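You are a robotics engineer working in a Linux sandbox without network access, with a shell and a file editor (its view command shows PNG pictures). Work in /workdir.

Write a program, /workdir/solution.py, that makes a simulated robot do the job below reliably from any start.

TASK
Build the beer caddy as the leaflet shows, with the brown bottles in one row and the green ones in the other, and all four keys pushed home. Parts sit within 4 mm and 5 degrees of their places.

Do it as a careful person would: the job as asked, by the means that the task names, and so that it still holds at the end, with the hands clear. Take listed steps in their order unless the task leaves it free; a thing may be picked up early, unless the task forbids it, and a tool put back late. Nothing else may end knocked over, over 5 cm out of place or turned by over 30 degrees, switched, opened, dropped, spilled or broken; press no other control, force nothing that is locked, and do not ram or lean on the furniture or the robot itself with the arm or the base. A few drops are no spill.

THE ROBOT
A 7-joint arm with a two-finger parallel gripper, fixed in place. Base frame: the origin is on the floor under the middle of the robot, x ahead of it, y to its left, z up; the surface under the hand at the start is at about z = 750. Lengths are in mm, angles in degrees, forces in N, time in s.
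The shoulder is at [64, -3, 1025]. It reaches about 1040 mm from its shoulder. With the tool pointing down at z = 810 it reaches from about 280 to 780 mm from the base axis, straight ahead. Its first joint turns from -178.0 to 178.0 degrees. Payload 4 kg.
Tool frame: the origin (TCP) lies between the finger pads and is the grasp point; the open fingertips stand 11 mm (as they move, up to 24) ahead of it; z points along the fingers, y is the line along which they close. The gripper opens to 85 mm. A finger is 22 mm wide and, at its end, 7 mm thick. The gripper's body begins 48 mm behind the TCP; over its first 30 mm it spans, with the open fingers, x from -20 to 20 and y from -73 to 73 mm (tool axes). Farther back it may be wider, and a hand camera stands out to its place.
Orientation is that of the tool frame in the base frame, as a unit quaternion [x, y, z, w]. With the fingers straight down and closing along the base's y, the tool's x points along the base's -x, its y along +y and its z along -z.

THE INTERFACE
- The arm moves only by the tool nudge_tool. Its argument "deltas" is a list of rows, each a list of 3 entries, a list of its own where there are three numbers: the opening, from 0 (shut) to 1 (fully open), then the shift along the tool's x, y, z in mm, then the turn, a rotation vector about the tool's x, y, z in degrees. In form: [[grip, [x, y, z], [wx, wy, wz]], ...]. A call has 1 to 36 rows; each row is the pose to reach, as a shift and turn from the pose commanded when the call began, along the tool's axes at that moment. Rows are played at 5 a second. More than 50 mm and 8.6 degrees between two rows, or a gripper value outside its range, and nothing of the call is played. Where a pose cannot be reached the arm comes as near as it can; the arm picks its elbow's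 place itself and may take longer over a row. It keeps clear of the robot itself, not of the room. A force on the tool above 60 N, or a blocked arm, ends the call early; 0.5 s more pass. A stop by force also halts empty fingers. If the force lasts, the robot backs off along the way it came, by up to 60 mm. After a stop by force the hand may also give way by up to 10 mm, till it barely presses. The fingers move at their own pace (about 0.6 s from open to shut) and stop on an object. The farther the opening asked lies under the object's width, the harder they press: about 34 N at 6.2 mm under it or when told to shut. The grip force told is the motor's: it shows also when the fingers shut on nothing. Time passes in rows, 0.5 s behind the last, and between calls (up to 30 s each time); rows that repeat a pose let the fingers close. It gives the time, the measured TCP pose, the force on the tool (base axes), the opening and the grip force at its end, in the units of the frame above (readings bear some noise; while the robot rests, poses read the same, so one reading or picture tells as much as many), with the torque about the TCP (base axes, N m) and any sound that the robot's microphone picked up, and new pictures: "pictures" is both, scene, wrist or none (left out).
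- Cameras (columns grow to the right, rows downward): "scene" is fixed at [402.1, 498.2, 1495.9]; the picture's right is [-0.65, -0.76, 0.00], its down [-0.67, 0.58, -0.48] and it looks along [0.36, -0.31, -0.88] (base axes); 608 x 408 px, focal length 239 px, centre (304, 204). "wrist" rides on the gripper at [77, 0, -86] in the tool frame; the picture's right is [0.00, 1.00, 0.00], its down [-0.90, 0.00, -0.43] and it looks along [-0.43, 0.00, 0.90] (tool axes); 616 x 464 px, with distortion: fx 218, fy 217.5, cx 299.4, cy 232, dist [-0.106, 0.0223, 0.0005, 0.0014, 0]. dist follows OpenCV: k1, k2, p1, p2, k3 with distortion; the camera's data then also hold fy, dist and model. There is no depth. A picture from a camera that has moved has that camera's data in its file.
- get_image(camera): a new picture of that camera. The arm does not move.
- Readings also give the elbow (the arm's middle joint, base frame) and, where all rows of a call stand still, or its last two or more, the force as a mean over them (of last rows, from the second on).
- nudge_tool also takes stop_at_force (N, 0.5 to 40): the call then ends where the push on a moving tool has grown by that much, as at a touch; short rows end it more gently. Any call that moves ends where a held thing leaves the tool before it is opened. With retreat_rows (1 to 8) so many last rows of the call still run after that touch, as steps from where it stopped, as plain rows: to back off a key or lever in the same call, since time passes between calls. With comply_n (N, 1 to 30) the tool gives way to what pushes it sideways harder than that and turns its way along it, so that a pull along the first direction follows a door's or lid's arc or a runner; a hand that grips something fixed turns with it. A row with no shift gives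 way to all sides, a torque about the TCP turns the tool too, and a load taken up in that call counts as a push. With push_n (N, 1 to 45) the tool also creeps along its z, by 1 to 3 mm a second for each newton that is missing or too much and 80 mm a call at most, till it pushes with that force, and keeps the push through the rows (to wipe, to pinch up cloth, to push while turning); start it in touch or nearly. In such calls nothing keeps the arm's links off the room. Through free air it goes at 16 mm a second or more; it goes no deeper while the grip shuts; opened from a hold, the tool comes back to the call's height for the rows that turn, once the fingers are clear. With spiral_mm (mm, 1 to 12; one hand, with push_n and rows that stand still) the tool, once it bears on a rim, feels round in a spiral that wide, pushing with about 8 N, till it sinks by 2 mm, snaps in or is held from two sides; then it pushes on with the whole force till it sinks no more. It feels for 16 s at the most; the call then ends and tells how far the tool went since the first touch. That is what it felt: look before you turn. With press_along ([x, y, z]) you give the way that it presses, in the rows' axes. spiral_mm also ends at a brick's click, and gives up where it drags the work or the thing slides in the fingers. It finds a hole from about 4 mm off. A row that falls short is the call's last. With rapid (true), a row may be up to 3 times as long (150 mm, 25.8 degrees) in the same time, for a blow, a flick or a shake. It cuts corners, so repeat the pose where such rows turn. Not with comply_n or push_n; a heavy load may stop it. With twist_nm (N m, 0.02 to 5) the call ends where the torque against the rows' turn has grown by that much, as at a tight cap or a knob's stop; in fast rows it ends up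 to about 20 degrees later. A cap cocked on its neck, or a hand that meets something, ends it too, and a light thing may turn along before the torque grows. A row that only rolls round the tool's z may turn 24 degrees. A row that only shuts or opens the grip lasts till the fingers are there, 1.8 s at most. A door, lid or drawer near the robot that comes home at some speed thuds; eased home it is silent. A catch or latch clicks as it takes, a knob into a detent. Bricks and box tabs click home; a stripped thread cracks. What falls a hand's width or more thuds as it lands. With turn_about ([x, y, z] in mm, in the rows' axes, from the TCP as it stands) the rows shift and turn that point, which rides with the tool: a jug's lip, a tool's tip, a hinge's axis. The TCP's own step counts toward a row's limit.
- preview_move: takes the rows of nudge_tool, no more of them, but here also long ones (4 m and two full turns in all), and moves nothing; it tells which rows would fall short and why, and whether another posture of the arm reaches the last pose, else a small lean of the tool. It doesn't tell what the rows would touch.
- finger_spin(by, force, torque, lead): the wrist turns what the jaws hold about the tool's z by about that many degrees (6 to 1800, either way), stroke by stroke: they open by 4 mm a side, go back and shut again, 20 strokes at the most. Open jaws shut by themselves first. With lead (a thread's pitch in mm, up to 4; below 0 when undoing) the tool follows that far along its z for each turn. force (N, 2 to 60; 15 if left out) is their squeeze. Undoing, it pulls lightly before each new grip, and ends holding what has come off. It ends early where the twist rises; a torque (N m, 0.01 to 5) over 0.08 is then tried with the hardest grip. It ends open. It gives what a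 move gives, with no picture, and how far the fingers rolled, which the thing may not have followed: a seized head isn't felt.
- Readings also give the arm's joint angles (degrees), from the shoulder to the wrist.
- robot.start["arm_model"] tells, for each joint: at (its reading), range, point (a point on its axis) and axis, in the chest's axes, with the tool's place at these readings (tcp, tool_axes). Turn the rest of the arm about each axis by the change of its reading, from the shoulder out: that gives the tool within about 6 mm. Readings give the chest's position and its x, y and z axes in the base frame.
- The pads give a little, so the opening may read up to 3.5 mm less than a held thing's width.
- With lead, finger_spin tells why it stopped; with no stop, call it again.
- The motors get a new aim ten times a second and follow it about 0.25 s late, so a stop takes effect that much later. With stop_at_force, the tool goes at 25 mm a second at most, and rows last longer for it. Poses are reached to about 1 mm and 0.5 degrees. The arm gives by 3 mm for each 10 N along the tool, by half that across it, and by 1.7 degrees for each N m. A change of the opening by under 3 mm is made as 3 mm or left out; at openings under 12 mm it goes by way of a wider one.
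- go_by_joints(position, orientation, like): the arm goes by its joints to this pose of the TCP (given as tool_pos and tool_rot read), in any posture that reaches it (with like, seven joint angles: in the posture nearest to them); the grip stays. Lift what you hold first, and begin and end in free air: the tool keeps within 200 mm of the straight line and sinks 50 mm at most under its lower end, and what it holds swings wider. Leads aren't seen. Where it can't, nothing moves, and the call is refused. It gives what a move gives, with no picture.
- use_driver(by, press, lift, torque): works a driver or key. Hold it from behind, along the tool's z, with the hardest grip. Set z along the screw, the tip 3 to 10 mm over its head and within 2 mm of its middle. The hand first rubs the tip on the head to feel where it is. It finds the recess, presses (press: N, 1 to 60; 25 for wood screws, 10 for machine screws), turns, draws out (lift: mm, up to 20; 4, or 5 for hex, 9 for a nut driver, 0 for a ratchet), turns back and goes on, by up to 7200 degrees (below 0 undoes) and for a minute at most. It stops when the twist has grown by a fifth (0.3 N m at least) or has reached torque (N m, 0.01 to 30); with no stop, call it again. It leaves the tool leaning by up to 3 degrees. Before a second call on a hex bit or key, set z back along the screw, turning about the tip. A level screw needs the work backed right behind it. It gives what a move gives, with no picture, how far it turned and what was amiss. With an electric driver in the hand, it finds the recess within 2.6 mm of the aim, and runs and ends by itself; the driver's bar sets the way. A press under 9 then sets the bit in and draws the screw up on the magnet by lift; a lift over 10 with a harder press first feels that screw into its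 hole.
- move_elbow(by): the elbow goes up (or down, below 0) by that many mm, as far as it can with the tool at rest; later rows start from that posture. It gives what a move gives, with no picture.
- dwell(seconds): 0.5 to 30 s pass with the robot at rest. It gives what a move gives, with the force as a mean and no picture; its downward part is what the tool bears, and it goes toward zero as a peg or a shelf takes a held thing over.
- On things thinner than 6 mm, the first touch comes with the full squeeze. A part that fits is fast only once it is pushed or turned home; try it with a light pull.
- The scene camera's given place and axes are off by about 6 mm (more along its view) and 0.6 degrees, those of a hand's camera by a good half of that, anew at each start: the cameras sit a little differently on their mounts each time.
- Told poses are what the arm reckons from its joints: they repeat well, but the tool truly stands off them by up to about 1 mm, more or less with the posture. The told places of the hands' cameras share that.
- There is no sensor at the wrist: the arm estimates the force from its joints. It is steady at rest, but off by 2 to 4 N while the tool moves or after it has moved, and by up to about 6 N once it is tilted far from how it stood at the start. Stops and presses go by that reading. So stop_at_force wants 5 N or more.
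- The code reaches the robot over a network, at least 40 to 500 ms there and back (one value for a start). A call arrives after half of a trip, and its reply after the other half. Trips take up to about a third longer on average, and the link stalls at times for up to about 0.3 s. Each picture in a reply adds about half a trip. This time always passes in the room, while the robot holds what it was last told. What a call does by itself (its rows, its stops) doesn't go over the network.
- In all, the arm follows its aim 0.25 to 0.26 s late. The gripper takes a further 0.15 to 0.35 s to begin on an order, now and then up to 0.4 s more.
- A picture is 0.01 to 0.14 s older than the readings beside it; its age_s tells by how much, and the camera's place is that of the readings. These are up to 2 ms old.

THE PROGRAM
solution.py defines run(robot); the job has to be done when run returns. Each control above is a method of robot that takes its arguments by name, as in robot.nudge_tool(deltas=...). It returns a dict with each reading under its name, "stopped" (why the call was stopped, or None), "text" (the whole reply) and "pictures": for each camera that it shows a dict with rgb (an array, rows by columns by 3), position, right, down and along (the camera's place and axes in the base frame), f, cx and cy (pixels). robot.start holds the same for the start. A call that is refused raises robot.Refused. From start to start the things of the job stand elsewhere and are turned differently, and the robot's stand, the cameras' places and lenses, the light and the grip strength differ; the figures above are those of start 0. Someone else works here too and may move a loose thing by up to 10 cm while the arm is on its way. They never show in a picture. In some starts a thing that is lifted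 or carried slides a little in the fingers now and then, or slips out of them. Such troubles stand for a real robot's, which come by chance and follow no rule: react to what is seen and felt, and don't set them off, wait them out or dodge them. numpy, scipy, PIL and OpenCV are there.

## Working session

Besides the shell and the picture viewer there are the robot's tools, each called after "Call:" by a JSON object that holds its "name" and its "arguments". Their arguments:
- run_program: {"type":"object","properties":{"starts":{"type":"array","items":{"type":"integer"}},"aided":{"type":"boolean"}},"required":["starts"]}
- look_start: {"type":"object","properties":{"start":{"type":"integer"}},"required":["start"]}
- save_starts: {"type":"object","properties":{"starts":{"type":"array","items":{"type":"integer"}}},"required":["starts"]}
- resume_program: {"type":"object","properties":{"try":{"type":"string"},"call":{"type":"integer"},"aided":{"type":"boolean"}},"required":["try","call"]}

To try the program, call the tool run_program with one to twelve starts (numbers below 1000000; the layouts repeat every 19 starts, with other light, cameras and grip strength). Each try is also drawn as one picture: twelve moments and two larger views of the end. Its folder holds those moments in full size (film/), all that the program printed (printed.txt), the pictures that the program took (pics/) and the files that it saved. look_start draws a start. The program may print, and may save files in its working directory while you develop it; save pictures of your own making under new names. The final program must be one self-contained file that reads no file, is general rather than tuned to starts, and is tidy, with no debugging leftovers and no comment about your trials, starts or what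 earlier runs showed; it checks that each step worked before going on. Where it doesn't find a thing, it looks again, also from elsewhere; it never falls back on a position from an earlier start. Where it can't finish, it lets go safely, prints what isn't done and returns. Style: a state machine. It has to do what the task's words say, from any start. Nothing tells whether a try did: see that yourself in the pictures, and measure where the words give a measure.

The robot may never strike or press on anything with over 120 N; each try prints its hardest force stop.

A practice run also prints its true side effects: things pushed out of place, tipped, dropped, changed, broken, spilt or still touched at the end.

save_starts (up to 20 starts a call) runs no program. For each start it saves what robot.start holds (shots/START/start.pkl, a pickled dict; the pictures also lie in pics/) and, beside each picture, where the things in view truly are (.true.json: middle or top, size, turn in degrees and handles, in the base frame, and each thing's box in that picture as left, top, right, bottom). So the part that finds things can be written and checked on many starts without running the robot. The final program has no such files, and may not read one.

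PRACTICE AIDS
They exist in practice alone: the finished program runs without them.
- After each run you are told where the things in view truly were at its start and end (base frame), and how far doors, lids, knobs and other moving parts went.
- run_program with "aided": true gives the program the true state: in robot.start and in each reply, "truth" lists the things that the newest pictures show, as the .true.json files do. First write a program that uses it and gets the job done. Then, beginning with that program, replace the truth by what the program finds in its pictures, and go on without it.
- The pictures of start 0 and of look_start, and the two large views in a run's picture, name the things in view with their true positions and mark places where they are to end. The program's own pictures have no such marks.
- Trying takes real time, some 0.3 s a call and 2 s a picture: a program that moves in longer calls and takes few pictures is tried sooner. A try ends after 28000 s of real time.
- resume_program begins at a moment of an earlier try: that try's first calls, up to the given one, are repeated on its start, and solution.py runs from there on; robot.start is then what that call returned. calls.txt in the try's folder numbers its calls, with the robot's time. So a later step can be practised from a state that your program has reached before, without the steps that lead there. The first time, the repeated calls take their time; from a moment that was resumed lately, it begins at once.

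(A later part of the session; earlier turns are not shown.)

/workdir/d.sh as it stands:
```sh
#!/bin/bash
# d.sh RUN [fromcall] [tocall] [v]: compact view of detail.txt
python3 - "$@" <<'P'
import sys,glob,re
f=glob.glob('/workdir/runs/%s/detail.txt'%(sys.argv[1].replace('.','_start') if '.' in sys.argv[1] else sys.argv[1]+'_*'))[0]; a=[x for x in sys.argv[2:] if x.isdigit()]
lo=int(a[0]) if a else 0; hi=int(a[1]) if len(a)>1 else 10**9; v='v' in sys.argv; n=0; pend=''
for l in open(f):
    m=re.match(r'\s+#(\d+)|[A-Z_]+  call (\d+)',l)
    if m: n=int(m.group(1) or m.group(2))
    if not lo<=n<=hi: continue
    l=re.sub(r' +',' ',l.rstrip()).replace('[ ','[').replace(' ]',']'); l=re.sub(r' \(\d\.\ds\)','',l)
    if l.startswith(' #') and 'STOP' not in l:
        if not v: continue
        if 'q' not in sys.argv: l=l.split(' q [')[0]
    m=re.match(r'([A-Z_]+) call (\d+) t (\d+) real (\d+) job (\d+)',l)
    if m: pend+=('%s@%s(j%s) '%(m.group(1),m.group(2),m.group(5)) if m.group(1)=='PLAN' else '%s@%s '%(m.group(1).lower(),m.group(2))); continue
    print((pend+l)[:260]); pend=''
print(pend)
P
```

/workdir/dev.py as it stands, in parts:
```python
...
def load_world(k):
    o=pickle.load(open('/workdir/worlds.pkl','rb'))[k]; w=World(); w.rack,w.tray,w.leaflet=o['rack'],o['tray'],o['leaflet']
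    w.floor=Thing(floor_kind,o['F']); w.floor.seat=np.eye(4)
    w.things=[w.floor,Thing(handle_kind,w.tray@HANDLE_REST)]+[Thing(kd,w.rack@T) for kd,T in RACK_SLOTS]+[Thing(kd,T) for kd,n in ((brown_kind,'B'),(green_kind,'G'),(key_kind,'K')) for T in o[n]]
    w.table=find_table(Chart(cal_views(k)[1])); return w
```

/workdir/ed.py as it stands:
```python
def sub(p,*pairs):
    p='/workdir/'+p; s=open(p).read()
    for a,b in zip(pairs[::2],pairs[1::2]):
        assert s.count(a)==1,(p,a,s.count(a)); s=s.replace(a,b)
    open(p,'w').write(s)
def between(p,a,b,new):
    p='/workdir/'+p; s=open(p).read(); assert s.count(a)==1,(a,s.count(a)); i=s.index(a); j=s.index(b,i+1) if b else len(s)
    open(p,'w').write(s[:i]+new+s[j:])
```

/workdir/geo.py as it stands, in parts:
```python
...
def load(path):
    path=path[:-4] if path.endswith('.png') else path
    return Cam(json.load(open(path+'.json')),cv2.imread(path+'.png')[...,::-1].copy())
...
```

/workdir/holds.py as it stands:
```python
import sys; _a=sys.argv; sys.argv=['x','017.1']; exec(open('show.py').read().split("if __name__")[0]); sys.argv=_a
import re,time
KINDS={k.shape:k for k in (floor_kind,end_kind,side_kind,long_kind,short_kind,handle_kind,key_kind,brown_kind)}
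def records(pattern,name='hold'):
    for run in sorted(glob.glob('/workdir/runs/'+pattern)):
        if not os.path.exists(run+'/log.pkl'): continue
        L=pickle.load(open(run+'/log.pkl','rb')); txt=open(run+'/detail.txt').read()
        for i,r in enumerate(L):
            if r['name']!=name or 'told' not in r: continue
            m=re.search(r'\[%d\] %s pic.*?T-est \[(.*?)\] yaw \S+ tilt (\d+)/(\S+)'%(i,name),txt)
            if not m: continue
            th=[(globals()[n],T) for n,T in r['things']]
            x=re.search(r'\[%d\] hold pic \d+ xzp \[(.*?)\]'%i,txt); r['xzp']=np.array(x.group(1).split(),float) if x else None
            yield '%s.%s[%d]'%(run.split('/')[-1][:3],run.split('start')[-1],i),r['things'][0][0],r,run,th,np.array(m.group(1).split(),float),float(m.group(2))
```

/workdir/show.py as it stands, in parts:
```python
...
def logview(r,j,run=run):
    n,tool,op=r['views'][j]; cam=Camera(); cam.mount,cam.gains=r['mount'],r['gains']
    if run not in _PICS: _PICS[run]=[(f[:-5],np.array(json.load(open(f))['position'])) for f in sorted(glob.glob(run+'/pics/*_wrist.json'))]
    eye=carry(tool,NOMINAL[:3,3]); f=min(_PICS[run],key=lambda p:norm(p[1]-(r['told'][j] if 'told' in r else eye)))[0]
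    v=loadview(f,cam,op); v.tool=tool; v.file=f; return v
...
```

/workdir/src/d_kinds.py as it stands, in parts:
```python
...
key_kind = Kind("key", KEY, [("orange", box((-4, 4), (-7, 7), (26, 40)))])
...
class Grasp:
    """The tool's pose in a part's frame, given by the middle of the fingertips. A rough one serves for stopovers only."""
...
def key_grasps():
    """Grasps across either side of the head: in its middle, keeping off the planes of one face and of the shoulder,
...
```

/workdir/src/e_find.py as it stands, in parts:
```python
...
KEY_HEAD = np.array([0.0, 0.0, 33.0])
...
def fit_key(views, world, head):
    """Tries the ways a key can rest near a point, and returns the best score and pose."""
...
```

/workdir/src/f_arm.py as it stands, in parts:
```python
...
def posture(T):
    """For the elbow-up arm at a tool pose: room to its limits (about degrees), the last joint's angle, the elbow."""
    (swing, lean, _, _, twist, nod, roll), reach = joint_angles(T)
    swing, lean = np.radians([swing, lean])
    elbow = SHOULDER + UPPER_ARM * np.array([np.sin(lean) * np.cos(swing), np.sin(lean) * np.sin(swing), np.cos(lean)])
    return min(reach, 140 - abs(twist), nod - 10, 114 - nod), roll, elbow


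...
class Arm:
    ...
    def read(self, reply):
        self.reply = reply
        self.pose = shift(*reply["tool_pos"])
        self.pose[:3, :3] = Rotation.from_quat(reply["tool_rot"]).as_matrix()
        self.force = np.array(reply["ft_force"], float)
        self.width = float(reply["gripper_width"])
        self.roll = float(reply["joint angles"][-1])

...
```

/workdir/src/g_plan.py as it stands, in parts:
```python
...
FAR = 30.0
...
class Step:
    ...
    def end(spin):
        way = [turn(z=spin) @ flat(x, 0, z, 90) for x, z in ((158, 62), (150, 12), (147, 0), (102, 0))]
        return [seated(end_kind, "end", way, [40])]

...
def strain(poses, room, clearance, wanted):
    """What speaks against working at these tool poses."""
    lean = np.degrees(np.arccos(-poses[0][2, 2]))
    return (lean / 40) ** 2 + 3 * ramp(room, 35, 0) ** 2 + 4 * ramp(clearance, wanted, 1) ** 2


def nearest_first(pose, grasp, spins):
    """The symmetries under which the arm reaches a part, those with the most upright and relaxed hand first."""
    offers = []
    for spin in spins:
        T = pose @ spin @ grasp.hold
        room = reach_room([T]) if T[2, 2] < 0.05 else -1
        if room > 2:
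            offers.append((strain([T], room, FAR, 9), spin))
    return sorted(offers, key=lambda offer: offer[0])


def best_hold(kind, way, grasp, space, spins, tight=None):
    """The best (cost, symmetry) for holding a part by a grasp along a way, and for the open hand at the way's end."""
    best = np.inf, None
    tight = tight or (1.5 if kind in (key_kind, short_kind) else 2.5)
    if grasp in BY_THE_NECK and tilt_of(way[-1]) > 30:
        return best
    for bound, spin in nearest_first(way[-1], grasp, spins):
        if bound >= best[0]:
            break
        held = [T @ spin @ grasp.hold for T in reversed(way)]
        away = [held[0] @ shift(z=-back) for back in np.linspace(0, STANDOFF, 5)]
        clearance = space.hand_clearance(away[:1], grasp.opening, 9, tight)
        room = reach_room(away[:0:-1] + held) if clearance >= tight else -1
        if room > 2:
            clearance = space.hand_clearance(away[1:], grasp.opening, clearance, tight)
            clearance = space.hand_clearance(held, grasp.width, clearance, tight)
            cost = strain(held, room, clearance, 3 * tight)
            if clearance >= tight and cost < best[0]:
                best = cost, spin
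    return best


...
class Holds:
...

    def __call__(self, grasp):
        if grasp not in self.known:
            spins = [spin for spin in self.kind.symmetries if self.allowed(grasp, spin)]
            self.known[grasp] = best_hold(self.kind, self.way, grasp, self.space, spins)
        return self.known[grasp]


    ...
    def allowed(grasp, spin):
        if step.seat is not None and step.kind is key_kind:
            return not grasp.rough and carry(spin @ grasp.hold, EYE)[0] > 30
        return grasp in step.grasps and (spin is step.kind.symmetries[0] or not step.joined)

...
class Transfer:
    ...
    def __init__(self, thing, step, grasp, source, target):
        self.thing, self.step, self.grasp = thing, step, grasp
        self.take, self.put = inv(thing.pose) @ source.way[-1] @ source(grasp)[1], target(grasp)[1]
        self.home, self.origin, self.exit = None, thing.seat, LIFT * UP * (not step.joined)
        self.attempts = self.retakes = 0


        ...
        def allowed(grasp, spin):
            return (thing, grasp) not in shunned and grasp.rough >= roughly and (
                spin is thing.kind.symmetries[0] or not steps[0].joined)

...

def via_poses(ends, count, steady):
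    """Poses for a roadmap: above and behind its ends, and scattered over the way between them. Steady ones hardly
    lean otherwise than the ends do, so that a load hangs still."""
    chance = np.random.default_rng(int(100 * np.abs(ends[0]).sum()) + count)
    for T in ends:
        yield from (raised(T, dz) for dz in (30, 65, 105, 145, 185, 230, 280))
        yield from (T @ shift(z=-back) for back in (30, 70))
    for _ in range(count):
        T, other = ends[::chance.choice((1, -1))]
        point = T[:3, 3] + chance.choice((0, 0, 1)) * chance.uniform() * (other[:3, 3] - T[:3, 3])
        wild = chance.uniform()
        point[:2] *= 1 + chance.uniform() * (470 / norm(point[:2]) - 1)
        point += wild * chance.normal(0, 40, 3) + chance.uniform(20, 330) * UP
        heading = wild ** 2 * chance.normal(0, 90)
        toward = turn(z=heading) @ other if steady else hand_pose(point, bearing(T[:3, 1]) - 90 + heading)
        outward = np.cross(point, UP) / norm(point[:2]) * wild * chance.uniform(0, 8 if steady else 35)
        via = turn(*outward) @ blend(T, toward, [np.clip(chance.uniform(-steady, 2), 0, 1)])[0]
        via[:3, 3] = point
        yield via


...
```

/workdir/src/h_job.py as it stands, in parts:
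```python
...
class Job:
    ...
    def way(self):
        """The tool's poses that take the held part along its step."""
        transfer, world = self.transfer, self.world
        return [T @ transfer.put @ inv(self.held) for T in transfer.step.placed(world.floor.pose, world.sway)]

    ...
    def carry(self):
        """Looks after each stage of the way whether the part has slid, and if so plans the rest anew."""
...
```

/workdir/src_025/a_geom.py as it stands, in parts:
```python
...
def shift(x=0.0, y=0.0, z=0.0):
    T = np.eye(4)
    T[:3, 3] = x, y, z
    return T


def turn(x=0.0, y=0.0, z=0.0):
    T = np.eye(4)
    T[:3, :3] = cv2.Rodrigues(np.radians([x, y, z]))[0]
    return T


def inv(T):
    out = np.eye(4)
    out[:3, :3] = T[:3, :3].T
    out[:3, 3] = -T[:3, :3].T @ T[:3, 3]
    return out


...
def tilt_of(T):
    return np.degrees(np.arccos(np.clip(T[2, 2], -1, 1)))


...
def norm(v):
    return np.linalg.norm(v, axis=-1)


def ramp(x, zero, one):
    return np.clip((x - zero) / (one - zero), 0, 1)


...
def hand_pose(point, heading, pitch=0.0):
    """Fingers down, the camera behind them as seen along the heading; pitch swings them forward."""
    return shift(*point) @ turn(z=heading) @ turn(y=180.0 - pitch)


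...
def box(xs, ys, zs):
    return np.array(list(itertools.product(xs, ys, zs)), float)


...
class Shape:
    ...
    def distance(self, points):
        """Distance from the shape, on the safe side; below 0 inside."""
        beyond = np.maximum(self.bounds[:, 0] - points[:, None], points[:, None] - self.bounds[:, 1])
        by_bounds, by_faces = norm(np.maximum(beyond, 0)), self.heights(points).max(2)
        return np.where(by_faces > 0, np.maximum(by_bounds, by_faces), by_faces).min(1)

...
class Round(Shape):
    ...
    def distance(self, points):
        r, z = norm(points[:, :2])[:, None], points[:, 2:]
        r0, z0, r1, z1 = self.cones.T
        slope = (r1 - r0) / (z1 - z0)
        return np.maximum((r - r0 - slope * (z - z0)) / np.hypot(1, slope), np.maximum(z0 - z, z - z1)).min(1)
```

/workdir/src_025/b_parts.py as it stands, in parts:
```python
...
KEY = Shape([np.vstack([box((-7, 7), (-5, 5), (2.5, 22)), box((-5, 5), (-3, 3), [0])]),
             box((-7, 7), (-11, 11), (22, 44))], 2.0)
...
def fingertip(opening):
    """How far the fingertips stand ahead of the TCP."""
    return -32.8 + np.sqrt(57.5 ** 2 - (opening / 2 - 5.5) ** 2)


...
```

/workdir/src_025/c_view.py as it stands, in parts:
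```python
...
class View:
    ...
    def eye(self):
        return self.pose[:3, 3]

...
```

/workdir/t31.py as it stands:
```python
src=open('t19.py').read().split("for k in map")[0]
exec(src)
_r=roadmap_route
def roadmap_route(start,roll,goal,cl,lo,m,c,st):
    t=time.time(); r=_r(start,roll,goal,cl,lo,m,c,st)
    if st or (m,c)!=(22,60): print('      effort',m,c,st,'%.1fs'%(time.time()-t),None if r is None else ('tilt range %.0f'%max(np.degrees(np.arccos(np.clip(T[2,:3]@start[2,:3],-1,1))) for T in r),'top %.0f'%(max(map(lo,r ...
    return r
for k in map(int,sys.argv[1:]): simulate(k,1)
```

```bash
cd /workdir; python3 - <<'E'
exec(open('/workdir/ed.py').read())
sub('src/g_plan.py','''def nearest_first(pose, grasp, spins):
    """The symmetries under which the arm reaches a part, those with the most upright and relaxed hand first."""
''','''def nearest_first(pose, grasp, spins, roll):
    """The symmetries under which the arm reaches a part, those with the most upright and relaxed hand first. With
    each come a bound on its cost, and the cost of rolling the last joint there from `roll`, if that is given."""
''',
'''            offers.append((strain([T], room, FAR, 9), spin))
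''','''            rolling = 0.0 if roll is None else ((posture(T)[1] - roll) / 110) ** 2
            offers.append((strain([T], room, FAR, 9) + rolling, rolling, spin))
''',
'spins, tight=None):','spins, tight=None, roll=None):',
'for bound, spin in nearest_first(way[-1], grasp, spins):','for bound, rolling, spin in nearest_first(way[-1], grasp, spins, roll):',
'cost = strain(held, room, clearance, 3 * tight)','cost = strain(held, room, clearance, 3 * tight) + rolling',
'''    def __call__(self, grasp):
        if grasp not in self.known:
            spins = [spin for spin in self.kind.symmetries if self.allowed(grasp, spin)]
            self.known[grasp] = best_hold(self.kind, self.way, grasp, self.space, spins)
        return self.known[grasp]
''','''    def best(self, grasp, roll=None):
        spins = [spin for spin in self.kind.symmetries if self.allowed(grasp, spin)]
        return best_hold(self.kind, self.way, grasp, self.space, spins, roll=roll)

    def __call__(self, grasp):
        if grasp not in self.known:
            self.known[grasp] = self.best(grasp)
        return self.known[grasp]
''',
'''        self.take, self.put = inv(thing.pose) @ source.way[-1] @ source(grasp)[1], target(grasp)[1]
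''','''        self.put = target(grasp)[1]
        roll = posture(target.way[-1] @ self.put @ grasp.hold)[1]
        self.take = inv(thing.pose) @ source.way[-1] @ source.best(grasp, roll)[1]
''',
'''def via_poses(ends, count, steady):
    """Poses for a roadmap: above and behind its ends, and scattered over the way between them. Steady ones hardly
    lean otherwise than the ends do, so that a load hangs still."""
''','''def via_poses(ends, count, steady):
    """Poses for a roadmap: above and behind its ends, and scattered over the way between them. Steady ones hardly
    lean otherwise than the ends do, so that a load hangs still."""
''',
'chance.uniform(0, 8 if steady else 35)','chance.uniform(0, 14 if steady else 35)')
E
sed -i "s/    if st or (m,c)!=(22,60): print/    if (r is None or not st) and (st or (m,c)!=(22,60)): print/; s/simulate(k,1)/simulate(k,0)/" t31.py
(python3 t31.py 0 1 2 3 4 5 6 7 8 9 > /tmp/a1.txt 2>&1 & python3 t31.py 10 11 12 13 14 15 16 17 18 > /tmp/a2.txt 2>&1; wait) ; cat /tmp/a1.txt /tmp/a2.txt | grep -v " key\|slide" | cut -c1-130
```

```text
== 0 site (520, 99, 80) 7s
== 1 site (420, 10, 90) 4s
      effort 40 50 True 1.6s None
      effort 40 50 True 1.5s None
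== 2 site (445, -50, 90) 9s
   11 set down the brown bottle tilt 90 g 8 lean 17 14 plan 1.5s 26+6 rows 0.1s | 20+8 rows 0.1s -> 90 [ 611. -219.]
   11 set down the brown bottle tilt 90 g 5 lean 30 59 plan 1.2s 8+2 rows 0.1s | 27+8 rows 0.1s -> 0 [380. 500.]
      effort 40 50 True 0.5s None
== 3 site (545, 17, 80) 2s
      effort 40 50 True 0.5s None
      effort 40 50 True 0.8s None
      effort 22 60 True 0.9s None
      effort 14 120 True 2.8s None
      effort 14 120 False 0.8s ('tilt range 50', 'top 312')
   14 green bottle tilt 0 g 2 lean 24 24 plan 0.1s 40+0 rows 0.1s | 58+4 rows 5.4s -> 0 [  0. -33.]
== 4 site (420, -90, 90) 6s
== 5 site (445, -49, 90) 6s
== 6 site (470, -101, 90) 7s
      effort 40 50 True 1.1s None
== 7 site (495, -42, 90) 3s
   clear brown bottle [450.58 157.22 853.5 ]
   -1 set down the brown bottle tilt 0 g 0 lean 11 11 plan 0.6s 11+0 rows 0.1s | 18+9 rows 0.1s -> 0 [430. 500.]
      effort 40 50 True 1.4s None
      effort 22 60 True 1.8s None
      effort 14 120 True 4.0s None
      effort 14 120 False 0.2s ('tilt range 28', 'top 300')
   1 end tilt 0 g 2 lean 12 12 plan 0.1s 19+0 rows 0.1s | 37+10 rows 7.3s -> 0 [-102.    0.]
      effort 40 50 True 1.0s None
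== 8 site (495, -40, 90) 3s
      effort 40 50 True 0.3s None
== 9 site (445, 44, 90) 6s
      effort 40 50 True 1.2s None
== 10 site (520, -96, 90) 6s
   clear green bottle [286.74 -37.63 787.39]
   -1 set down the green bottle tilt 82 g 5 lean 26 59 plan 1.2s 9+5 rows 0.1s | 23+8 rows 0.1s -> 0 [705. 300.]
      effort 40 50 True 0.6s None
== 11 site (420, -93, 90) 5s
== 12 site (520, -48, 90) 5s
      effort 40 50 True 0.7s None
== 13 site (445, 93, 90) 4s
      effort 14 120 False 0.2s ('tilt range 15', 'top 283')
== 14 site (520, 4, 90) 4s
      effort 40 50 True 0.9s None
== 15 site (445, 57, 90) 4s
      effort 40 50 True 1.1s None
      effort 22 60 True 1.5s None
      effort 14 120 True 3.4s None
      effort 14 120 False 0.2s ('tilt range 29', 'top 305')
   1 end tilt 0 g 0 lean 0 0 plan 0.0s 15+0 rows 0.1s | 33+10 rows 6.2s -> 0 [-102.    0.]
      effort 40 50 True 1.0s None
      effort 14 120 False 0.3s ('tilt range 10', 'top 288')
== 16 site (495, -31, 90) 2s
      effort 40 50 True 0.9s None
== 17 site (445, -97, 90) 8s
      effort 40 50 True 0.6s None
== 18 site (495, 48, 90) 5s
      effort 40 50 True 0.5s None
```

```bash
cd /workdir; for s in 19 21 22 25 27 31; do echo "== $s"; ./d.sh 025.$s | awk '/PLAN@/{k=($0 ~ /key/)} k' | grep "PLAN@\|TROUBLE\|UNEXP\|\] key pic\|STOP" | grep -B2 -A1 "TROUBLE" | cut -c1-175 | head -24; done
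```

```text
== 19
== 21
inspect@102  [32] key pic 106 score 0.78 at [636.7 115.4 772.] z [0. 0. 100.] T-est [0.4 0.5 0.] yaw 2.5 tilt 0/0.0
carry@113  #114 STOP stopped in row 14: the held thing left the tool; the command {'heard': 'thud'} [-2.8 1.2 1.7]
TROUBLE the arm was stopped on its way
recover@114 survey@116  UNEXPECTED wedge key [706.0, 16.0, 757.0] yaw -84.0 tilt 90 off 122
--
 #739 STOP {'stops so far': '1, the hardest at 84 N'} [-1.7 -0.5 0.9]
carry@739  #740 STOP stopped in row 12: the held thing left the tool; the command {'heard': 'thud', 'stops so far': '1, the hardest at 84 N'} [-1. 0.9 2.6]
TROUBLE the arm was stopped on its way
recover@740  #741 STOP {'stops so far': '1, the hardest at 84 N'} [-1. 1.1 2.6]
== 22
inspect@26  [5] key pic 30 score 1.20 at [482.9 161.4 757.] z [-100. 0. 0.] T-est [0. 0.3 0.1] yaw -1.7 tilt 90/90.0
approach@39  #40 STOP stopped in row 5: the held thing left the tool; the commande [-0.6 1. -1.2]
TROUBLE the hand touched something
recover@40 survey@42  UNEXPECTED wedge key [660.0, -108.0, 757.0] yaw 134.0 tilt 90 off 91
--
inspect@198  UNEXPECTED wedge key [419.0, -548.0, 772.0] yaw -97.0 tilt 180 off 16
 [59] key pic 203 score 0.44 at [418.5 -547.6 772.] z [0. 0. -100.] T-est [-0.4 0.5 0.] yaw -0.9 tilt 180/180.0
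TROUBLE the fingers missed the key
recover@210 survey@212  [61] key pic 228 score 0.81 at [659.2 -107.3 757.] z [-100. 0. 0.]
--
PLAN@228(j3)  plan set down the key: key at [413.9 -562.2 757.] tilt 90 g16 -> [505. -575. 750.] (27.6s)
inspect@228  [65] key pic 233 score 0.37 at [417.8 -547.9 772.] z [0. 0. -100.]
TROUBLE the fingers missed the key
recover@239 survey@241  #242 STOP {'out of reach, approached as far as the arm can': 'row 30 (row 30: joint 6, 7 at its end (1 is at the shoulder); short by 3.0 mm and 6.0 deg
TROUBLE the arm was stopped on its way
recover@242  #243 STOP {'out of reach, approached as far as the arm can': 'row 3 (row 3: joint 6, 7 at its end (1 is at the shoulder); short by 5.0 mm and 0.0 degrees)'} [0.7 
survey@243  #244 STOP {'out of reach, approached as far as the arm can': 'row 1 (row 1: joint 6, 7 at its end (1 is at the shoulder); short by 3.0 mm and 7.0 degrees)'} [0.1 2
TROUBLE the arm was stopped on its way
recover@244  #245 STOP {'out of reach, approached as far as the arm can': 'row 3 (row 3: joint 6, 7 at its end (1 is at the shoulder); short by 5.0 mm and 0.0 degrees)'} [-0.3
survey@245  #246 STOP {'out of reach, approached as far as the arm can': 'row 1 (row 1: joint 6, 7 at its end (1 is at the shoulder); short by 3.0 mm and 7.0 degrees)'} [-1.1 
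TROUBLE the arm was stopped on its way
recover@246  #247 STOP {'out of reach, approached as far as the arm can': 'row 3 (row 3: joint 6, 7 at its end (1 is at the shoulder); short by 5.0 mm and 0.0 degrees)'} [-0.1
survey@247  #248 STOP {'out of reach, approached as far as the arm can': 'row 1 (row 1: joint 6, 7 at its end (1 is at the shoulder); short by 3.0 mm and 7.0 degrees)'} [-0.9 
TROUBLE the arm was stopped on its way
== 25
== 27
inspect@479  [137] key pic 484 score 0.81 at [598.5 129.6 766.5] z [-91. 19. -37.] T-est [4.9 1.2 0.7] yaw 42.3 tilt 96/111.7
pick@484  UNEXPECTED wedge key [598.0, 132.0, 762.0] yaw -90.0 tilt 96 off 5
TROUBLE the fingers missed the key
recover@489 survey@491  UNEXPECTED wedge key [595.0, 124.0, 757.0] yaw -9.0 tilt 90 off 11
--
PLAN@557(j18)  plan set down the key: key at [595.8 123. 757.] tilt 90 g49 -> [330. 525. 750.]
inspect@557  [156] key pic 561 score 1.18 at [595.7 122.7 757.] z [-100. 0. 0.] T-est [-0. 1.2 -1.] yaw 0.7 tilt 90/90.0
TROUBLE the fingers missed the key
recover@566 survey@568  [158] key pic 585 score 1.09 at [595. 122.7 757.] z [-100. 0. 0.] T-est [-0. 1.3 -0.2] yaw 0.2 tilt 90/90.0
== 31
```

```bash
cd /workdir; cat > t32.py <<'E'
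exec(open('dev.py').read())
def overlap(g):
    P=box(np.arange(-10.5,11),[0],fingertip(g.width)-np.arange(.5,38))
    y=abs(g.hold[1,1])>.5
    out=[]
    for s in (1,-1):
        Q=carry(g.hold,P+(0,s*(g.width/2-.3),0)); i=KEY.distance(Q)<0
        out.append((i.sum(), (fingertip(g.width)-P[i,2]).max() if i.any() else 0))
    return min(out)
for i,g in enumerate(key_kind.grasps):
    if i%2==0 or i in (49,):
        tip=carry(g.hold,(0,0,fingertip(g.width))); print(i,'w',g.width,'gap',(g.opening-g.width)/2,'tip',tip.round(0),'lean',round(np.degrees(np.arccos(-g.hold[2,2]))),'R' if g.rough else '', '%.1f'%g.cost,overlap(g)) if g.opening-g.width>10 else 0
E
python3 t32.py; grep -h "plan .*key" runs/02[3-5]_*/detail.txt | grep -o "tilt [0-9]* g[0-9]*" | sort | uniq -c | tr '\n' ';'; ./d.sh 025.21 100 116 | grep PLAN; ./d.sh 025.21 715 740 | grep PLAN;  ./d.sh 025.22 20 40 | grep PLAN
```

```text
0 w 22 gap 6.0 tip [ 6.  0. 24.] lean 0  0.6 (np.int64(209), np.float64(18.5))
2 w 22 gap 6.0 tip [ 0.  0. 26.] lean 0  0.0 (np.int64(252), np.float64(17.5))
4 w 22 gap 6.0 tip [ 6.  0. 27.] lean 15  0.6 (np.int64(151), np.float64(15.5))
6 w 22 gap 6.0 tip [-2.  0. 26.] lean 15  0.0 (np.int64(256), np.float64(18.5))
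8 w 22 gap 6.0 tip [ 5.  0. 29.] lean 25  0.6 (np.int64(123), np.float64(13.5))
10 w 22 gap 6.0 tip [-3.  0. 27.] lean 25  0.0 (np.int64(262), np.float64(19.5))
12 w 22 gap 6.0 tip [ 5.  0. 30.] lean 32  0.6 (np.int64(112), np.float64(12.5))
14 w 22 gap 6.0 tip [-4.  0. 27.] lean 32  0.0 (np.int64(265), np.float64(19.5))
16 w 22 gap 6.0 tip [ 4.  0. 32.] lean 40  0.6 (np.int64(105), np.float64(10.5))
18 w 22 gap 6.0 tip [-4.  0. 28.] lean 40  0.0 (np.int64(269), np.float64(19.5))
20 w 22 gap 6.0 tip [ 3.  0. 33.] lean 50  0.6 (np.int64(105), np.float64(9.5))
22 w 22 gap 6.0 tip [ 1.  0. 34.] lean 60  0.6 (np.int64(119), np.float64(9.5))
24 w 22 gap 6.0 tip [-1.  0. 35.] lean 70  0.6 (np.int64(144), np.float64(9.5))
26 w 22 gap 6.0 tip [-3.  0. 35.] lean 80  0.6 (np.int64(178), np.float64(10.5))
28 w 22 gap 6.0 tip [-4.  0. 36.] lean 90  0.6 (np.int64(209), np.float64(10.5))
30 w 22 gap 6.0 tip [-1.  0. 26.] lean 70 R 3.0 (np.int64(152), np.float64(11.5))
32 w 22 gap 6.0 tip [ 6.  0. 26.] lean 70 R 3.9 (np.int64(32), np.float64(4.5))
38 w 22 gap 6.0 tip [-1.  0. 33.] lean 70 R 2.3 (np.int64(165), np.float64(10.5))
40 w 22 gap 6.0 tip [ 6.  0. 33.] lean 70 R 3.2 (np.int64(30), np.float64(3.5))
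46 w 22 gap 6.0 tip [-1.  0. 40.] lean 70 R 3.0 (np.int64(92), np.float64(7.5))
48 w 22 gap 6.0 tip [ 6.  0. 40.] lean 70 R 3.9 (np.int64(7), np.float64(1.5))
49 w 22 gap 6.0 tip [ 6.  0. 40.] lean 70 R 4.1 (np.int64(7), np.float64(1.5))
54 w 22 gap 6.0 tip [-4.  0. 26.] lean 90 R 3.0 (np.int64(165), np.float64(10.5))
56 w 22 gap 6.0 tip [ 2.  0. 26.] lean 90 R 3.9 (np.int64(60), np.float64(3.5))
62 w 22 gap 6.0 tip [-4.  0. 33.] lean 90 R 2.3 (np.int64(242), np.float64(10.5))
64 w 22 gap 6.0 tip [ 2.  0. 33.] lean 90 R 3.2 (np.int64(88), np.float64(3.5))
70 w 22 gap 6.0 tip [-4.  0. 40.] lean 90 R 3.0 (np.int64(165), np.float64(10.5))
72 w 22 gap 6.0 tip [ 2.  0. 40.] lean 90 R 3.9 (np.int64(60), np.float64(3.5))
78 w 22 gap 6.0 tip [-2.  0. 26.] lean 105 R 3.0 (np.int64(108), np.float64(8.5))
80 w 22 gap 6.0 tip [ 5.  0. 26.] lean 105 R 3.9 (np.int64(14), np.float64(1.5))
86 w 22 gap 6.0 tip [-2.  0. 33.] lean 105 R 2.3 (np.int64(183), np.float64(10.5))
88 w 22 gap 6.0 tip [ 5.  0. 33.] lean 105 R 3.2 (np.int64(39), np.float64(3.5))
94 w 22 gap 6.0 tip [-2.  0. 40.] lean 105 R 3.0 (np.int64(158), np.float64(11.5))
96 w 22 gap 6.0 tip [ 5.  0. 40.] lean 105 R 3.9 (np.int64(40), np.float64(4.5))
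102 w 22 gap 6.0 tip [ 1.  0. 26.] lean 120 R 3.0 (np.int64(59), np.float64(6.5))
104 w 22 gap 6.0 tip [ 8.  0. 26.] lean 120 R 3.9 (np.int64(1), np.float64(0.5))
110 w 22 gap 6.0 tip [ 1.  0. 33.] lean 120 R 2.3 (np.int64(130), np.float64(10.5))
112 w 22 gap 6.0 tip [ 8.  0. 33.] lean 120 R 3.2 (np.int64(22), np.float64(3.5))
118 w 22 gap 6.0 tip [ 1.  0. 40.] lean 120 R 3.0 (np.int64(140), np.float64(12.5))
120 w 22 gap 6.0 tip [ 8.  0. 40.] lean 120 R 3.9 (np.int64(23), np.float64(4.5))
126 w 14 gap 6.0 tip [ 0.  2. 24.] lean 0  0.6 (np.int64(361), np.float64(18.5))
128 w 14 gap 6.0 tip [ 0.  0. 26.] lean 0  0.0 (np.int64(396), np.float64(17.5))
130 w 14 gap 6.0 tip [ 0.  2. 27.] lean 15  0.6 (np.int64(294), np.float64(17.5))
132 w 14 gap 6.0 tip [-0. -2. 26.] lean 15  0.0 (np.int64(380), np.float64(19.5))
134 w 14 gap 6.0 tip [ 0.  1. 29.] lean 25  0.6 (np.int64(262), np.float64(16.5))
136 w 14 gap 6.0 tip [-0. -3. 27.] lean 25  0.0 (np.int64(376), np.float64(20.5))
138 w 14 gap 6.0 tip [ 0.  1. 30.] lean 32  0.6 (np.int64(252), np.float64(16.5))
140 w 14 gap 6.0 tip [-0. -4. 27.] lean 32  0.0 (np.int64(373), np.float64(21.5))
142 w 14 gap 6.0 tip [-0. -0. 32.] lean 40  0.6 (np.int64(244), np.float64(16.5))
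144 w 14 gap 6.0 tip [-0. -4. 28.] lean 40  0.0 (np.int64(373), np.float64(21.5))
146 w 14 gap 6.0 tip [-0. -1. 33.] lean 50  0.6 (np.int64(244), np.float64(16.5))
148 w 14 gap 6.0 tip [-0. -3. 34.] lean 60  0.6 (np.int64(254), np.float64(16.5))
150 w 14 gap 6.0 tip [-0. -5. 35.] lean 70  0.6 (np.int64(276), np.float64(17.5))
152 w 14 gap 6.0 tip [-0. -7. 35.] lean 80  0.6 (np.int64(318), np.float64(18.5))
154 w 14 gap 6.0 tip [-0. -8. 36.] lean 90  0.6 (np.int64(361), np.float64(18.5))
156 w 14 gap 6.0 tip [-0. -5. 26.] lean 70 R 3.0 (np.int64(350), np.float64(20.5))
158 w 14 gap 6.0 tip [ 0.  5. 26.] lean 70 R 4.3 (np.int64(115), np.float64(9.5))
164 w 14 gap 6.0 tip [-0. -5. 33.] lean 70 R 2.3 (np.int64(311), np.float64(17.5))
166 w 14 gap 6.0 tip [ 0.  5. 33.] lean 70 R 3.6 (np.int64(123), np.float64(8.5))
172 w 14 gap 6.0 tip [-0. -5. 40.] lean 70 R 3.0 (np.int64(183), np.float64(15.5))
174 w 14 gap 6.0 tip [ 0.  5. 40.] lean 70 R 4.3 (np.int64(65), np.float64(6.5))
180 w 14 gap 6.0 tip [-0. -8. 26.] lean 90 R 3.0 (np.int64(348), np.float64(18.5))
182 w 14 gap 6.0 tip [ 0.  2. 26.] lean 90 R 4.3 (np.int64(156), np.float64(8.5))
188 w 14 gap 6.0 tip [-0. -8. 33.] lean 90 R 2.3 (np.int64(418), np.float64(18.5))
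190 w 14 gap 6.0 tip [ 0.  2. 33.] lean 90 R 3.6 (np.int64(198), np.float64(8.5))
196 w 14 gap 6.0 tip [-0. -8. 40.] lean 90 R 3.0 (np.int64(285), np.float64(18.5))
198 w 14 gap 6.0 tip [ 0.  2. 40.] lean 90 R 4.3 (np.int64(135), np.float64(8.5))
204 w 14 gap 6.0 tip [-0. -6. 26.] lean 105 R 3.0 (np.int64(296), np.float64(16.5))
206 w 14 gap 6.0 tip [ 0.  4. 26.] lean 105 R 4.3 (np.int64(99), np.float64(6.5))
212 w 14 gap 6.0 tip [-0. -6. 33.] lean 105 R 2.3 (np.int64(355), np.float64(18.5))
214 w 14 gap 6.0 tip [ 0.  4. 33.] lean 105 R 3.6 (np.int64(142), np.float64(8.5))
220 w 14 gap 6.0 tip [-0. -6. 40.] lean 105 R 3.0 (np.int64(307), np.float64(19.5))
222 w 14 gap 6.0 tip [ 0.  4. 40.] lean 105 R 4.3 (np.int64(122), np.float64(9.5))
228 w 14 gap 6.0 tip [-0. -3. 26.] lean 120 R 3.0 (np.int64(252), np.float64(14.5))
230 w 14 gap 6.0 tip [ 0.  7. 26.] lean 120 R 4.3 (np.int64(48), np.float64(4.5))
236 w 14 gap 6.0 tip [-0. -3. 33.] lean 120 R 2.3 (np.int64(307), np.float64(17.5))
238 w 14 gap 6.0 tip [ 0.  7. 33.] lean 120 R 3.6 (np.int64(90), np.float64(8.5))
244 w 14 gap 6.0 tip [-0. -3. 40.] lean 120 R 3.0 (np.int64(314), np.float64(20.5))
246 w 14 gap 6.0 tip [ 0.  7. 40.] lean 120 R 4.3 (np.int64(102), np.float64(10.5))
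     11 tilt 0 g0;      4 tilt 0 g128;      4 tilt 0 g132;      4 tilt 0 g2;     19 tilt 0 g8;      1 tilt 105 g41;      1 tilt 111 g101;      2 tilt 180 g104;      1 tilt 2 g0;      2 tilt 86 g199;      2 tilt 90 g12;      1 tilt 90 g138;      1 tilt 90 g142;      1 tilt 90 g146;      1 tilt 90 g159;      2 tilt 90 g16;      2 tilt 90 g214;      2 tilt 90 g45;      1 tilt 90 g49;      1 tilt 90 g64;      2 tilt 90 g88;      1 tilt 95 g49;PLAN@102(j2)  plan set down the key: key at [636.6 115.6 772.] tilt 0 g2 -> [630. 0. 750.] (10.4s)
PLAN@728(j18)  plan handle key: key at [329.9 525.3 772.] tilt 0 g0 -> [115.4 0. 232.]
PLAN@26(j0)  plan set down the key: key at [482.3 161.7 757.] tilt 90 g64 -> [676.8 -121.8 757.]
```

```bash
cd /workdir; cat > t33.py <<'E'
exec(open('holds.py').read())
W={}
def cases():
    seen=set()
    for run in sorted(glob.glob('/workdir/runs/02[0-9]_*')+glob.glob('/workdir/runs/03*_*')):
        if not os.path.exists(run+'/log.pkl'): continue
        L=pickle.load(open(run+'/log.pkl','rb')); txt=open(run+'/detail.txt').read(); k=int(run.split('start')[-1])%19
        for i,r in enumerate(L):
            if r['name']!='key' or len(r['views'])>4 or 'told' not in r: continue
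            m=re.search(r'\[%d\] key pic \d+ score (\S+) .*?T-est \[(.*?)\] yaw (\S+) tilt (\d+)/(\S+)'%i,txt)
            if not m: continue
            T=r['things'][0][1]; c=carry(T,KEY.centre)+T[:3,:3]@np.array(m.group(2).split(),float)
            yield '%s.%s[%d]'%(run.split('/')[-1][:3],run.split('start')[-1],i),k,r,run,T,c,float(m.group(4)),float(m.group(1)),float(m.group(3))
def world(k):
    if k not in W: W[k]=load_world(k)
    return W[k]
if __name__=='__main__':
  n=0
  for name,k,r,run,T,c,tilt,score,yaw in cases():
    n+=1
    if tilt not in (0,90) or norm(c-carry(T,KEY.centre))>1.6 or abs(yaw)>3 or score<0.7: print(name,k,'score',score,'off',(c-carry(T,KEY.centre)).round(1),'yaw',yaw,'tilt',tilt,round(tilt_of(T)))
  print(n)
E
python3 t33.py
```

```text
025.19[50] 0 score 0.83 off [ 1.3 -1.1  0. ] yaw 0.1 tilt 0.0 0
025.19[57] 0 score 0.93 off [ 0.7 -1.8  0. ] yaw -1.7 tilt 0.0 0
025.21[45] 2 score 1.03 off [0.  0.7 0. ] yaw 3.3 tilt 0.0 0
025.22[55] 3 score 0.42 off [ 0.5 11.8 12.2] yaw -2.5 tilt 180.0 86
025.22[59] 3 score 0.44 off [ 0.5 -0.5  0. ] yaw -0.9 tilt 180.0 180
025.27[41] 8 score 1.26 off [-0.2  0.9  0. ] yaw 3.8 tilt 90.0 90
025.27[137] 8 score 0.81 off [-0.5  2.3 -4.5] yaw 42.3 tilt 96.0 112
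025.32[135] 13 score 1.09 off [-0.1  0.8  0.2] yaw -0.3 tilt 4.0 3
025.32[142] 13 score 1.07 off [-1.2  1.1  0.7] yaw 4.4 tilt 105.0 106
025.34[32] 15 score 1.06 off [ 1.2 -1.5  0. ] yaw -1.2 tilt 0.0 0
025.34[137] 15 score 1.06 off [ 1.  -0.9  0. ] yaw -44.8 tilt 90.0 90
53
```

```bash
cd /workdir; python3 - <<'E'
exec(open('/workdir/ed.py').read())
between('src/d_kinds.py','class Grasp:','def edge_grasps','''class Grasp:
    """The tool's pose in a part's frame, given by the middle of the fingertips when the part rests as `rest` says.
    A rough one serves for stopovers only."""

    def __init__(self, tip, heading, pitch, width, cost, gap=8.0, rough=False, rest=np.eye(4)):
        self.hold = inv(rest) @ hand_pose(tip, heading, pitch) @ shift(z=-fingertip(width))
        self.width, self.cost, self.rough = width, cost, rough
        self.opening = int(min(width + 2 * gap, 85))

    def depth(self, shape):
        """How far the part reaches in between the pads, where 5 mm of their width bear on it."""
        back = np.arange(0.5, 24)
        pad = box(np.arange(-10.5, 11), [self.width / 2 - 0.3], fingertip(self.width) - back)
        bearing_rows = (shape.distance(carry(self.hold, pad)) < 0).reshape(-1, len(back)).sum(0) >= 5
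        return back[bearing_rows].max(initial=0)


''')
between('src/d_kinds.py','def key_grasps():','PITCHES =','''def key_grasps():
    """Grasps across either side of the head: in its middle, and keeping off the planes of one face and of the shoulder.
    Rough ones take a key that stands on its head or lies in a tight spot, across or from end to end."""
    grasps = []

    def add(tip, lean, width, cost, rest, gap=6.0, rough=False):
        pair = [Grasp(tip, 180, lean, width, cost, gap, rough, rest), Grasp(tip, 0, -lean, width, cost + 0.2, gap, rough, rest)]
        depth = pair[0].depth(KEY)
        for grasp in pair if depth > 3 else ():
            grasp.cost += 4 * ramp(depth, 7.5, 3)
            grasps.append(grasp)

    for upright, width, half in ((np.eye(4), 22, 7), (turn(z=90), 14, 11)):
        for lean in (0, 15, 25, 32, 40, 50, 60, 70, 80, 90):
            sin, cos = np.sin(np.radians(lean)), np.cos(np.radians(lean))
            add((2.5 - half + 11 * cos, 0, 24.5 + 11 * sin), lean, width, 0.6, upright)
            if lean < 45:
                add((-7 * sin, 0, 33 - 7 * cos), lean, width, 0.0, upright)
        for lean in (125, 140, 160, 180):
            sin, cos = np.sin(np.radians(lean)), np.cos(np.radians(lean))
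            add((2.5 - half - 11 * cos, 0, 41.5 - 11 * sin), lean, width, 1.5, upright, rough=True)
        for above, gap in itertools.product((2.5, 9.5 if half == 7 else 12.5), (6, 3.5)):
            cost = 2 + (6 - gap) / 2 + above / 8
            for lean, z in itertools.product((70, 90, 110), (26, 33, 40)):
                out = above - half + 11 * abs(np.cos(np.radians(lean)))
                add((out, 0, z), lean, width, cost + abs(z - 33) / 10, upright, gap, True)
            for lean in (0, 15, -15):
                across = turn(z=90) @ turn(y=-90) @ shift(z=-22) @ upright
                add((0, 0, above - half + 11 * abs(np.sin(np.radians(lean)))), lean, 44, cost + 1, across, gap, True)
    return grasps


''')
E
cat > t32.py <<'E'
exec(open('dev.py').read())
print(len(key_kind.grasps))
for i,g in enumerate(key_kind.grasps):
    if i%2==0 and g.rough and g.opening-g.width>10:
        tip=carry(g.hold,(0,0,fingertip(g.width))); print(i,'w',g.width,'tip',tip.round(0),'z',g.hold[:3,2].round(1),'%.1f'%g.cost,g.depth(KEY))
E
python3 t32.py
```

```text
236
30 w 22 tip [ 2.  0. 32.] z [-0.8  0.   0.6] 1.5 7.5
32 w 22 tip [ 4.  0. 34.] z [-0.6  0.   0.8] 1.5 8.5
34 w 22 tip [ 6.  0. 38.] z [-0.3  0.   0.9] 1.5 13.5
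36 w 22 tip [ 6.  0. 42.] z [0. 0. 1.] 1.5 18.5
38 w 22 tip [-1.  0. 26.] z [-0.9  0.  -0.3] 3.0 10.5
40 w 22 tip [-1.  0. 33.] z [-0.9  0.  -0.3] 2.3 9.5
42 w 22 tip [-1.  0. 40.] z [-0.9  0.  -0.3] 3.9 6.5
44 w 22 tip [-4.  0. 26.] z [-1.  0.  0.] 3.0 11.5
46 w 22 tip [-4.  0. 33.] z [-1.  0.  0.] 2.3 11.5
48 w 22 tip [-4.  0. 40.] z [-1.  0.  0.] 3.0 11.5
50 w 22 tip [-1.  0. 26.] z [-0.9  0.   0.3] 3.9 6.5
52 w 22 tip [-1.  0. 33.] z [-0.9  0.   0.3] 2.3 9.5
54 w 22 tip [-1.  0. 40.] z [-0.9  0.   0.3] 3.0 10.5
56 w 44 tip [-4.  0. 22.] z [-1.  0. -0.] 3.3 11.5
58 w 44 tip [-2.  0. 22.] z [-1.   0.3 -0. ] 3.3 9.5
60 w 44 tip [-2.  0. 22.] z [-1.  -0.3 -0. ] 3.3 9.5
86 w 22 tip [ 2.  0. 26.] z [-1.  0.  0.] 7.4 3.5
88 w 22 tip [ 2.  0. 33.] z [-1.  0.  0.] 6.7 3.5
90 w 22 tip [ 2.  0. 40.] z [-1.  0.  0.] 7.4 3.5
92 w 44 tip [ 2.  0. 22.] z [-1.  0. -0.] 6.9 4.5
132 w 14 tip [-0.  2. 32.] z [0.  0.8 0.6] 1.5 14.5
134 w 14 tip [-0.  0. 34.] z [0.  0.6 0.8] 1.5 16.5
136 w 14 tip [ 0. -2. 38.] z [0.  0.3 0.9] 1.5 23.5
138 w 14 tip [ 0. -2. 42.] z [0. 0. 1.] 1.5 23.5
140 w 14 tip [-0.  5. 26.] z [ 0.   0.9 -0.3] 3.0 18.5
142 w 14 tip [-0.  5. 33.] z [ 0.   0.9 -0.3] 2.3 16.5
144 w 14 tip [-0.  5. 40.] z [ 0.   0.9 -0.3] 3.0 14.5
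146 w 14 tip [-0.  8. 26.] z [0. 1. 0.] 3.0 18.5
148 w 14 tip [-0.  8. 33.] z [0. 1. 0.] 2.3 18.5
150 w 14 tip [-0.  8. 40.] z [0. 1. 0.] 3.0 18.5
152 w 14 tip [-0.  5. 26.] z [0.  0.9 0.3] 3.0 14.5
154 w 14 tip [-0.  5. 33.] z [0.  0.9 0.3] 2.3 16.5
156 w 14 tip [-0.  5. 40.] z [0.  0.9 0.3] 3.0 18.5
158 w 44 tip [-0.  8. 22.] z [ 0.  1. -0.] 3.3 19.5
160 w 44 tip [ 0.  6. 22.] z [ 0.3  1.  -0. ] 3.3 16.5
162 w 44 tip [ 0.  6. 22.] z [-0.3  1.  -0. ] 3.3 16.5
188 w 14 tip [ 0. -5. 26.] z [ 0.   0.9 -0.3] 4.3 7.5
190 w 14 tip [ 0. -5. 33.] z [ 0.   0.9 -0.3] 3.6 7.5
192 w 14 tip [ 0. -5. 40.] z [ 0.   0.9 -0.3] 6.9 4.5
194 w 14 tip [ 0. -2. 26.] z [0. 1. 0.] 4.3 8.5
196 w 14 tip [ 0. -2. 33.] z [0. 1. 0.] 3.6 8.5
198 w 14 tip [ 0. -2. 40.] z [0. 1. 0.] 4.3 8.5
200 w 14 tip [ 0. -5. 26.] z [0.  0.9 0.3] 6.9 4.5
202 w 14 tip [ 0. -5. 33.] z [0.  0.9 0.3] 3.6 7.5
204 w 14 tip [ 0. -5. 40.] z [0.  0.9 0.3] 4.3 7.5
206 w 44 tip [ 0. -2. 22.] z [ 0.  1. -0.] 4.6 9.5
208 w 44 tip [ 0. -4. 22.] z [ 0.3  1.  -0. ] 5.5 6.5
210 w 44 tip [ 0. -4. 22.] z [-0.3  1.  -0. ] 5.5 6.5
```

```bash
cd /workdir; python3 - <<'E'
exec(open('/workdir/ed.py').read())
between('src/d_kinds.py','        back = np.arange(0.5, 24)','def edge_grasps','''        back = np.arange(0.5, 24)
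        pads = box((self.width / 2 - 0.3, 0.3 - self.width / 2), np.arange(-10.5, 11), fingertip(self.width) - back)[:, (1, 0, 2)]
        borne = (shape.distance(carry(self.hold, pads)) < 0).reshape(2, -1, len(back)).sum(1) >= 5
        return np.max(back * borne, 1).min()


''')
E
cat > t34.py <<'E'
exec(open('t33.py').read().split("if __name__")[0])
sel=sys.argv[1:]; errs=[]
for name,k,r,run,T,c,tilt,score,yaw in cases():
    if sel and not any(s in name for s in sel): continue
    vs=[logview(r,j,run) for j in range(len(r['views']))]; w=world(k); w.things=[t for t in w.things if t.kind is handle_kind]
    t=time.time(); s,P=fit_key(vs,w,carry(T,KEY_HEAD)+(1.5,-1.5,1)); e=norm(carry(P,KEY.centre)-c); errs.append((e,s,time.time()-t))
    if sel or e>1.7 or abs(tilt_of(P)-tilt)>3 or s<0.85: print(name,k,'old %.2f new %.2f'%(score,s),'err %.1f'%e,'tilt',tilt,round(tilt_of(P)),P[2,:3].round(2),'%.1fs'%(time.time()-t))
print(np.median(errs,0),np.mean(errs,0))
E
python3 t34.py
```

```text
025.19[50] 0 old 0.83 new 0.83 err 1.7 tilt 0.0 0 [0. 0. 1.] 0.3s
025.19[57] 0 old 0.93 new 0.93 err 1.9 tilt 0.0 0 [0. 0. 1.] 0.4s
025.21[32] 2 old 0.78 new 0.78 err 0.6 tilt 0.0 0 [0. 0. 1.] 0.3s
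025.22[55] 3 old 0.42 new 0.42 err 0.9 tilt 180.0 180 [ 0.  0. -1.] 0.4s
025.22[59] 3 old 0.44 new 0.44 err 0.6 tilt 180.0 180 [ 0.  0. -1.] 0.4s
025.24[40] 5 old 0.80 new 0.80 err 1.2 tilt 0.0 0 [0. 0. 1.] 0.4s
025.25[41] 6 old 0.70 new 0.70 err 0.1 tilt 0.0 0 [0. 0. 1.] 0.3s
025.25[48] 6 old 1.10 new 0.70 err 2.4 tilt 0.0 9 [-0.15  0.06  0.99] 0.3s
025.25[197] 6 old 0.84 new 0.84 err 0.5 tilt 0.0 0 [0. 0. 1.] 0.4s
025.27[137] 8 old 0.81 new 0.85 err 3.9 tilt 96.0 107 [-0.92  0.27 -0.28] 0.4s
025.32[142] 13 old 1.07 new 1.07 err 1.8 tilt 105.0 106 [-0.96  0.02 -0.28] 0.4s
025.34[32] 15 old 1.06 new 1.06 err 1.9 tilt 0.0 0 [0. 0. 1.] 0.3s
[0.9  0.97 0.38] [1.   0.96 0.37]
```

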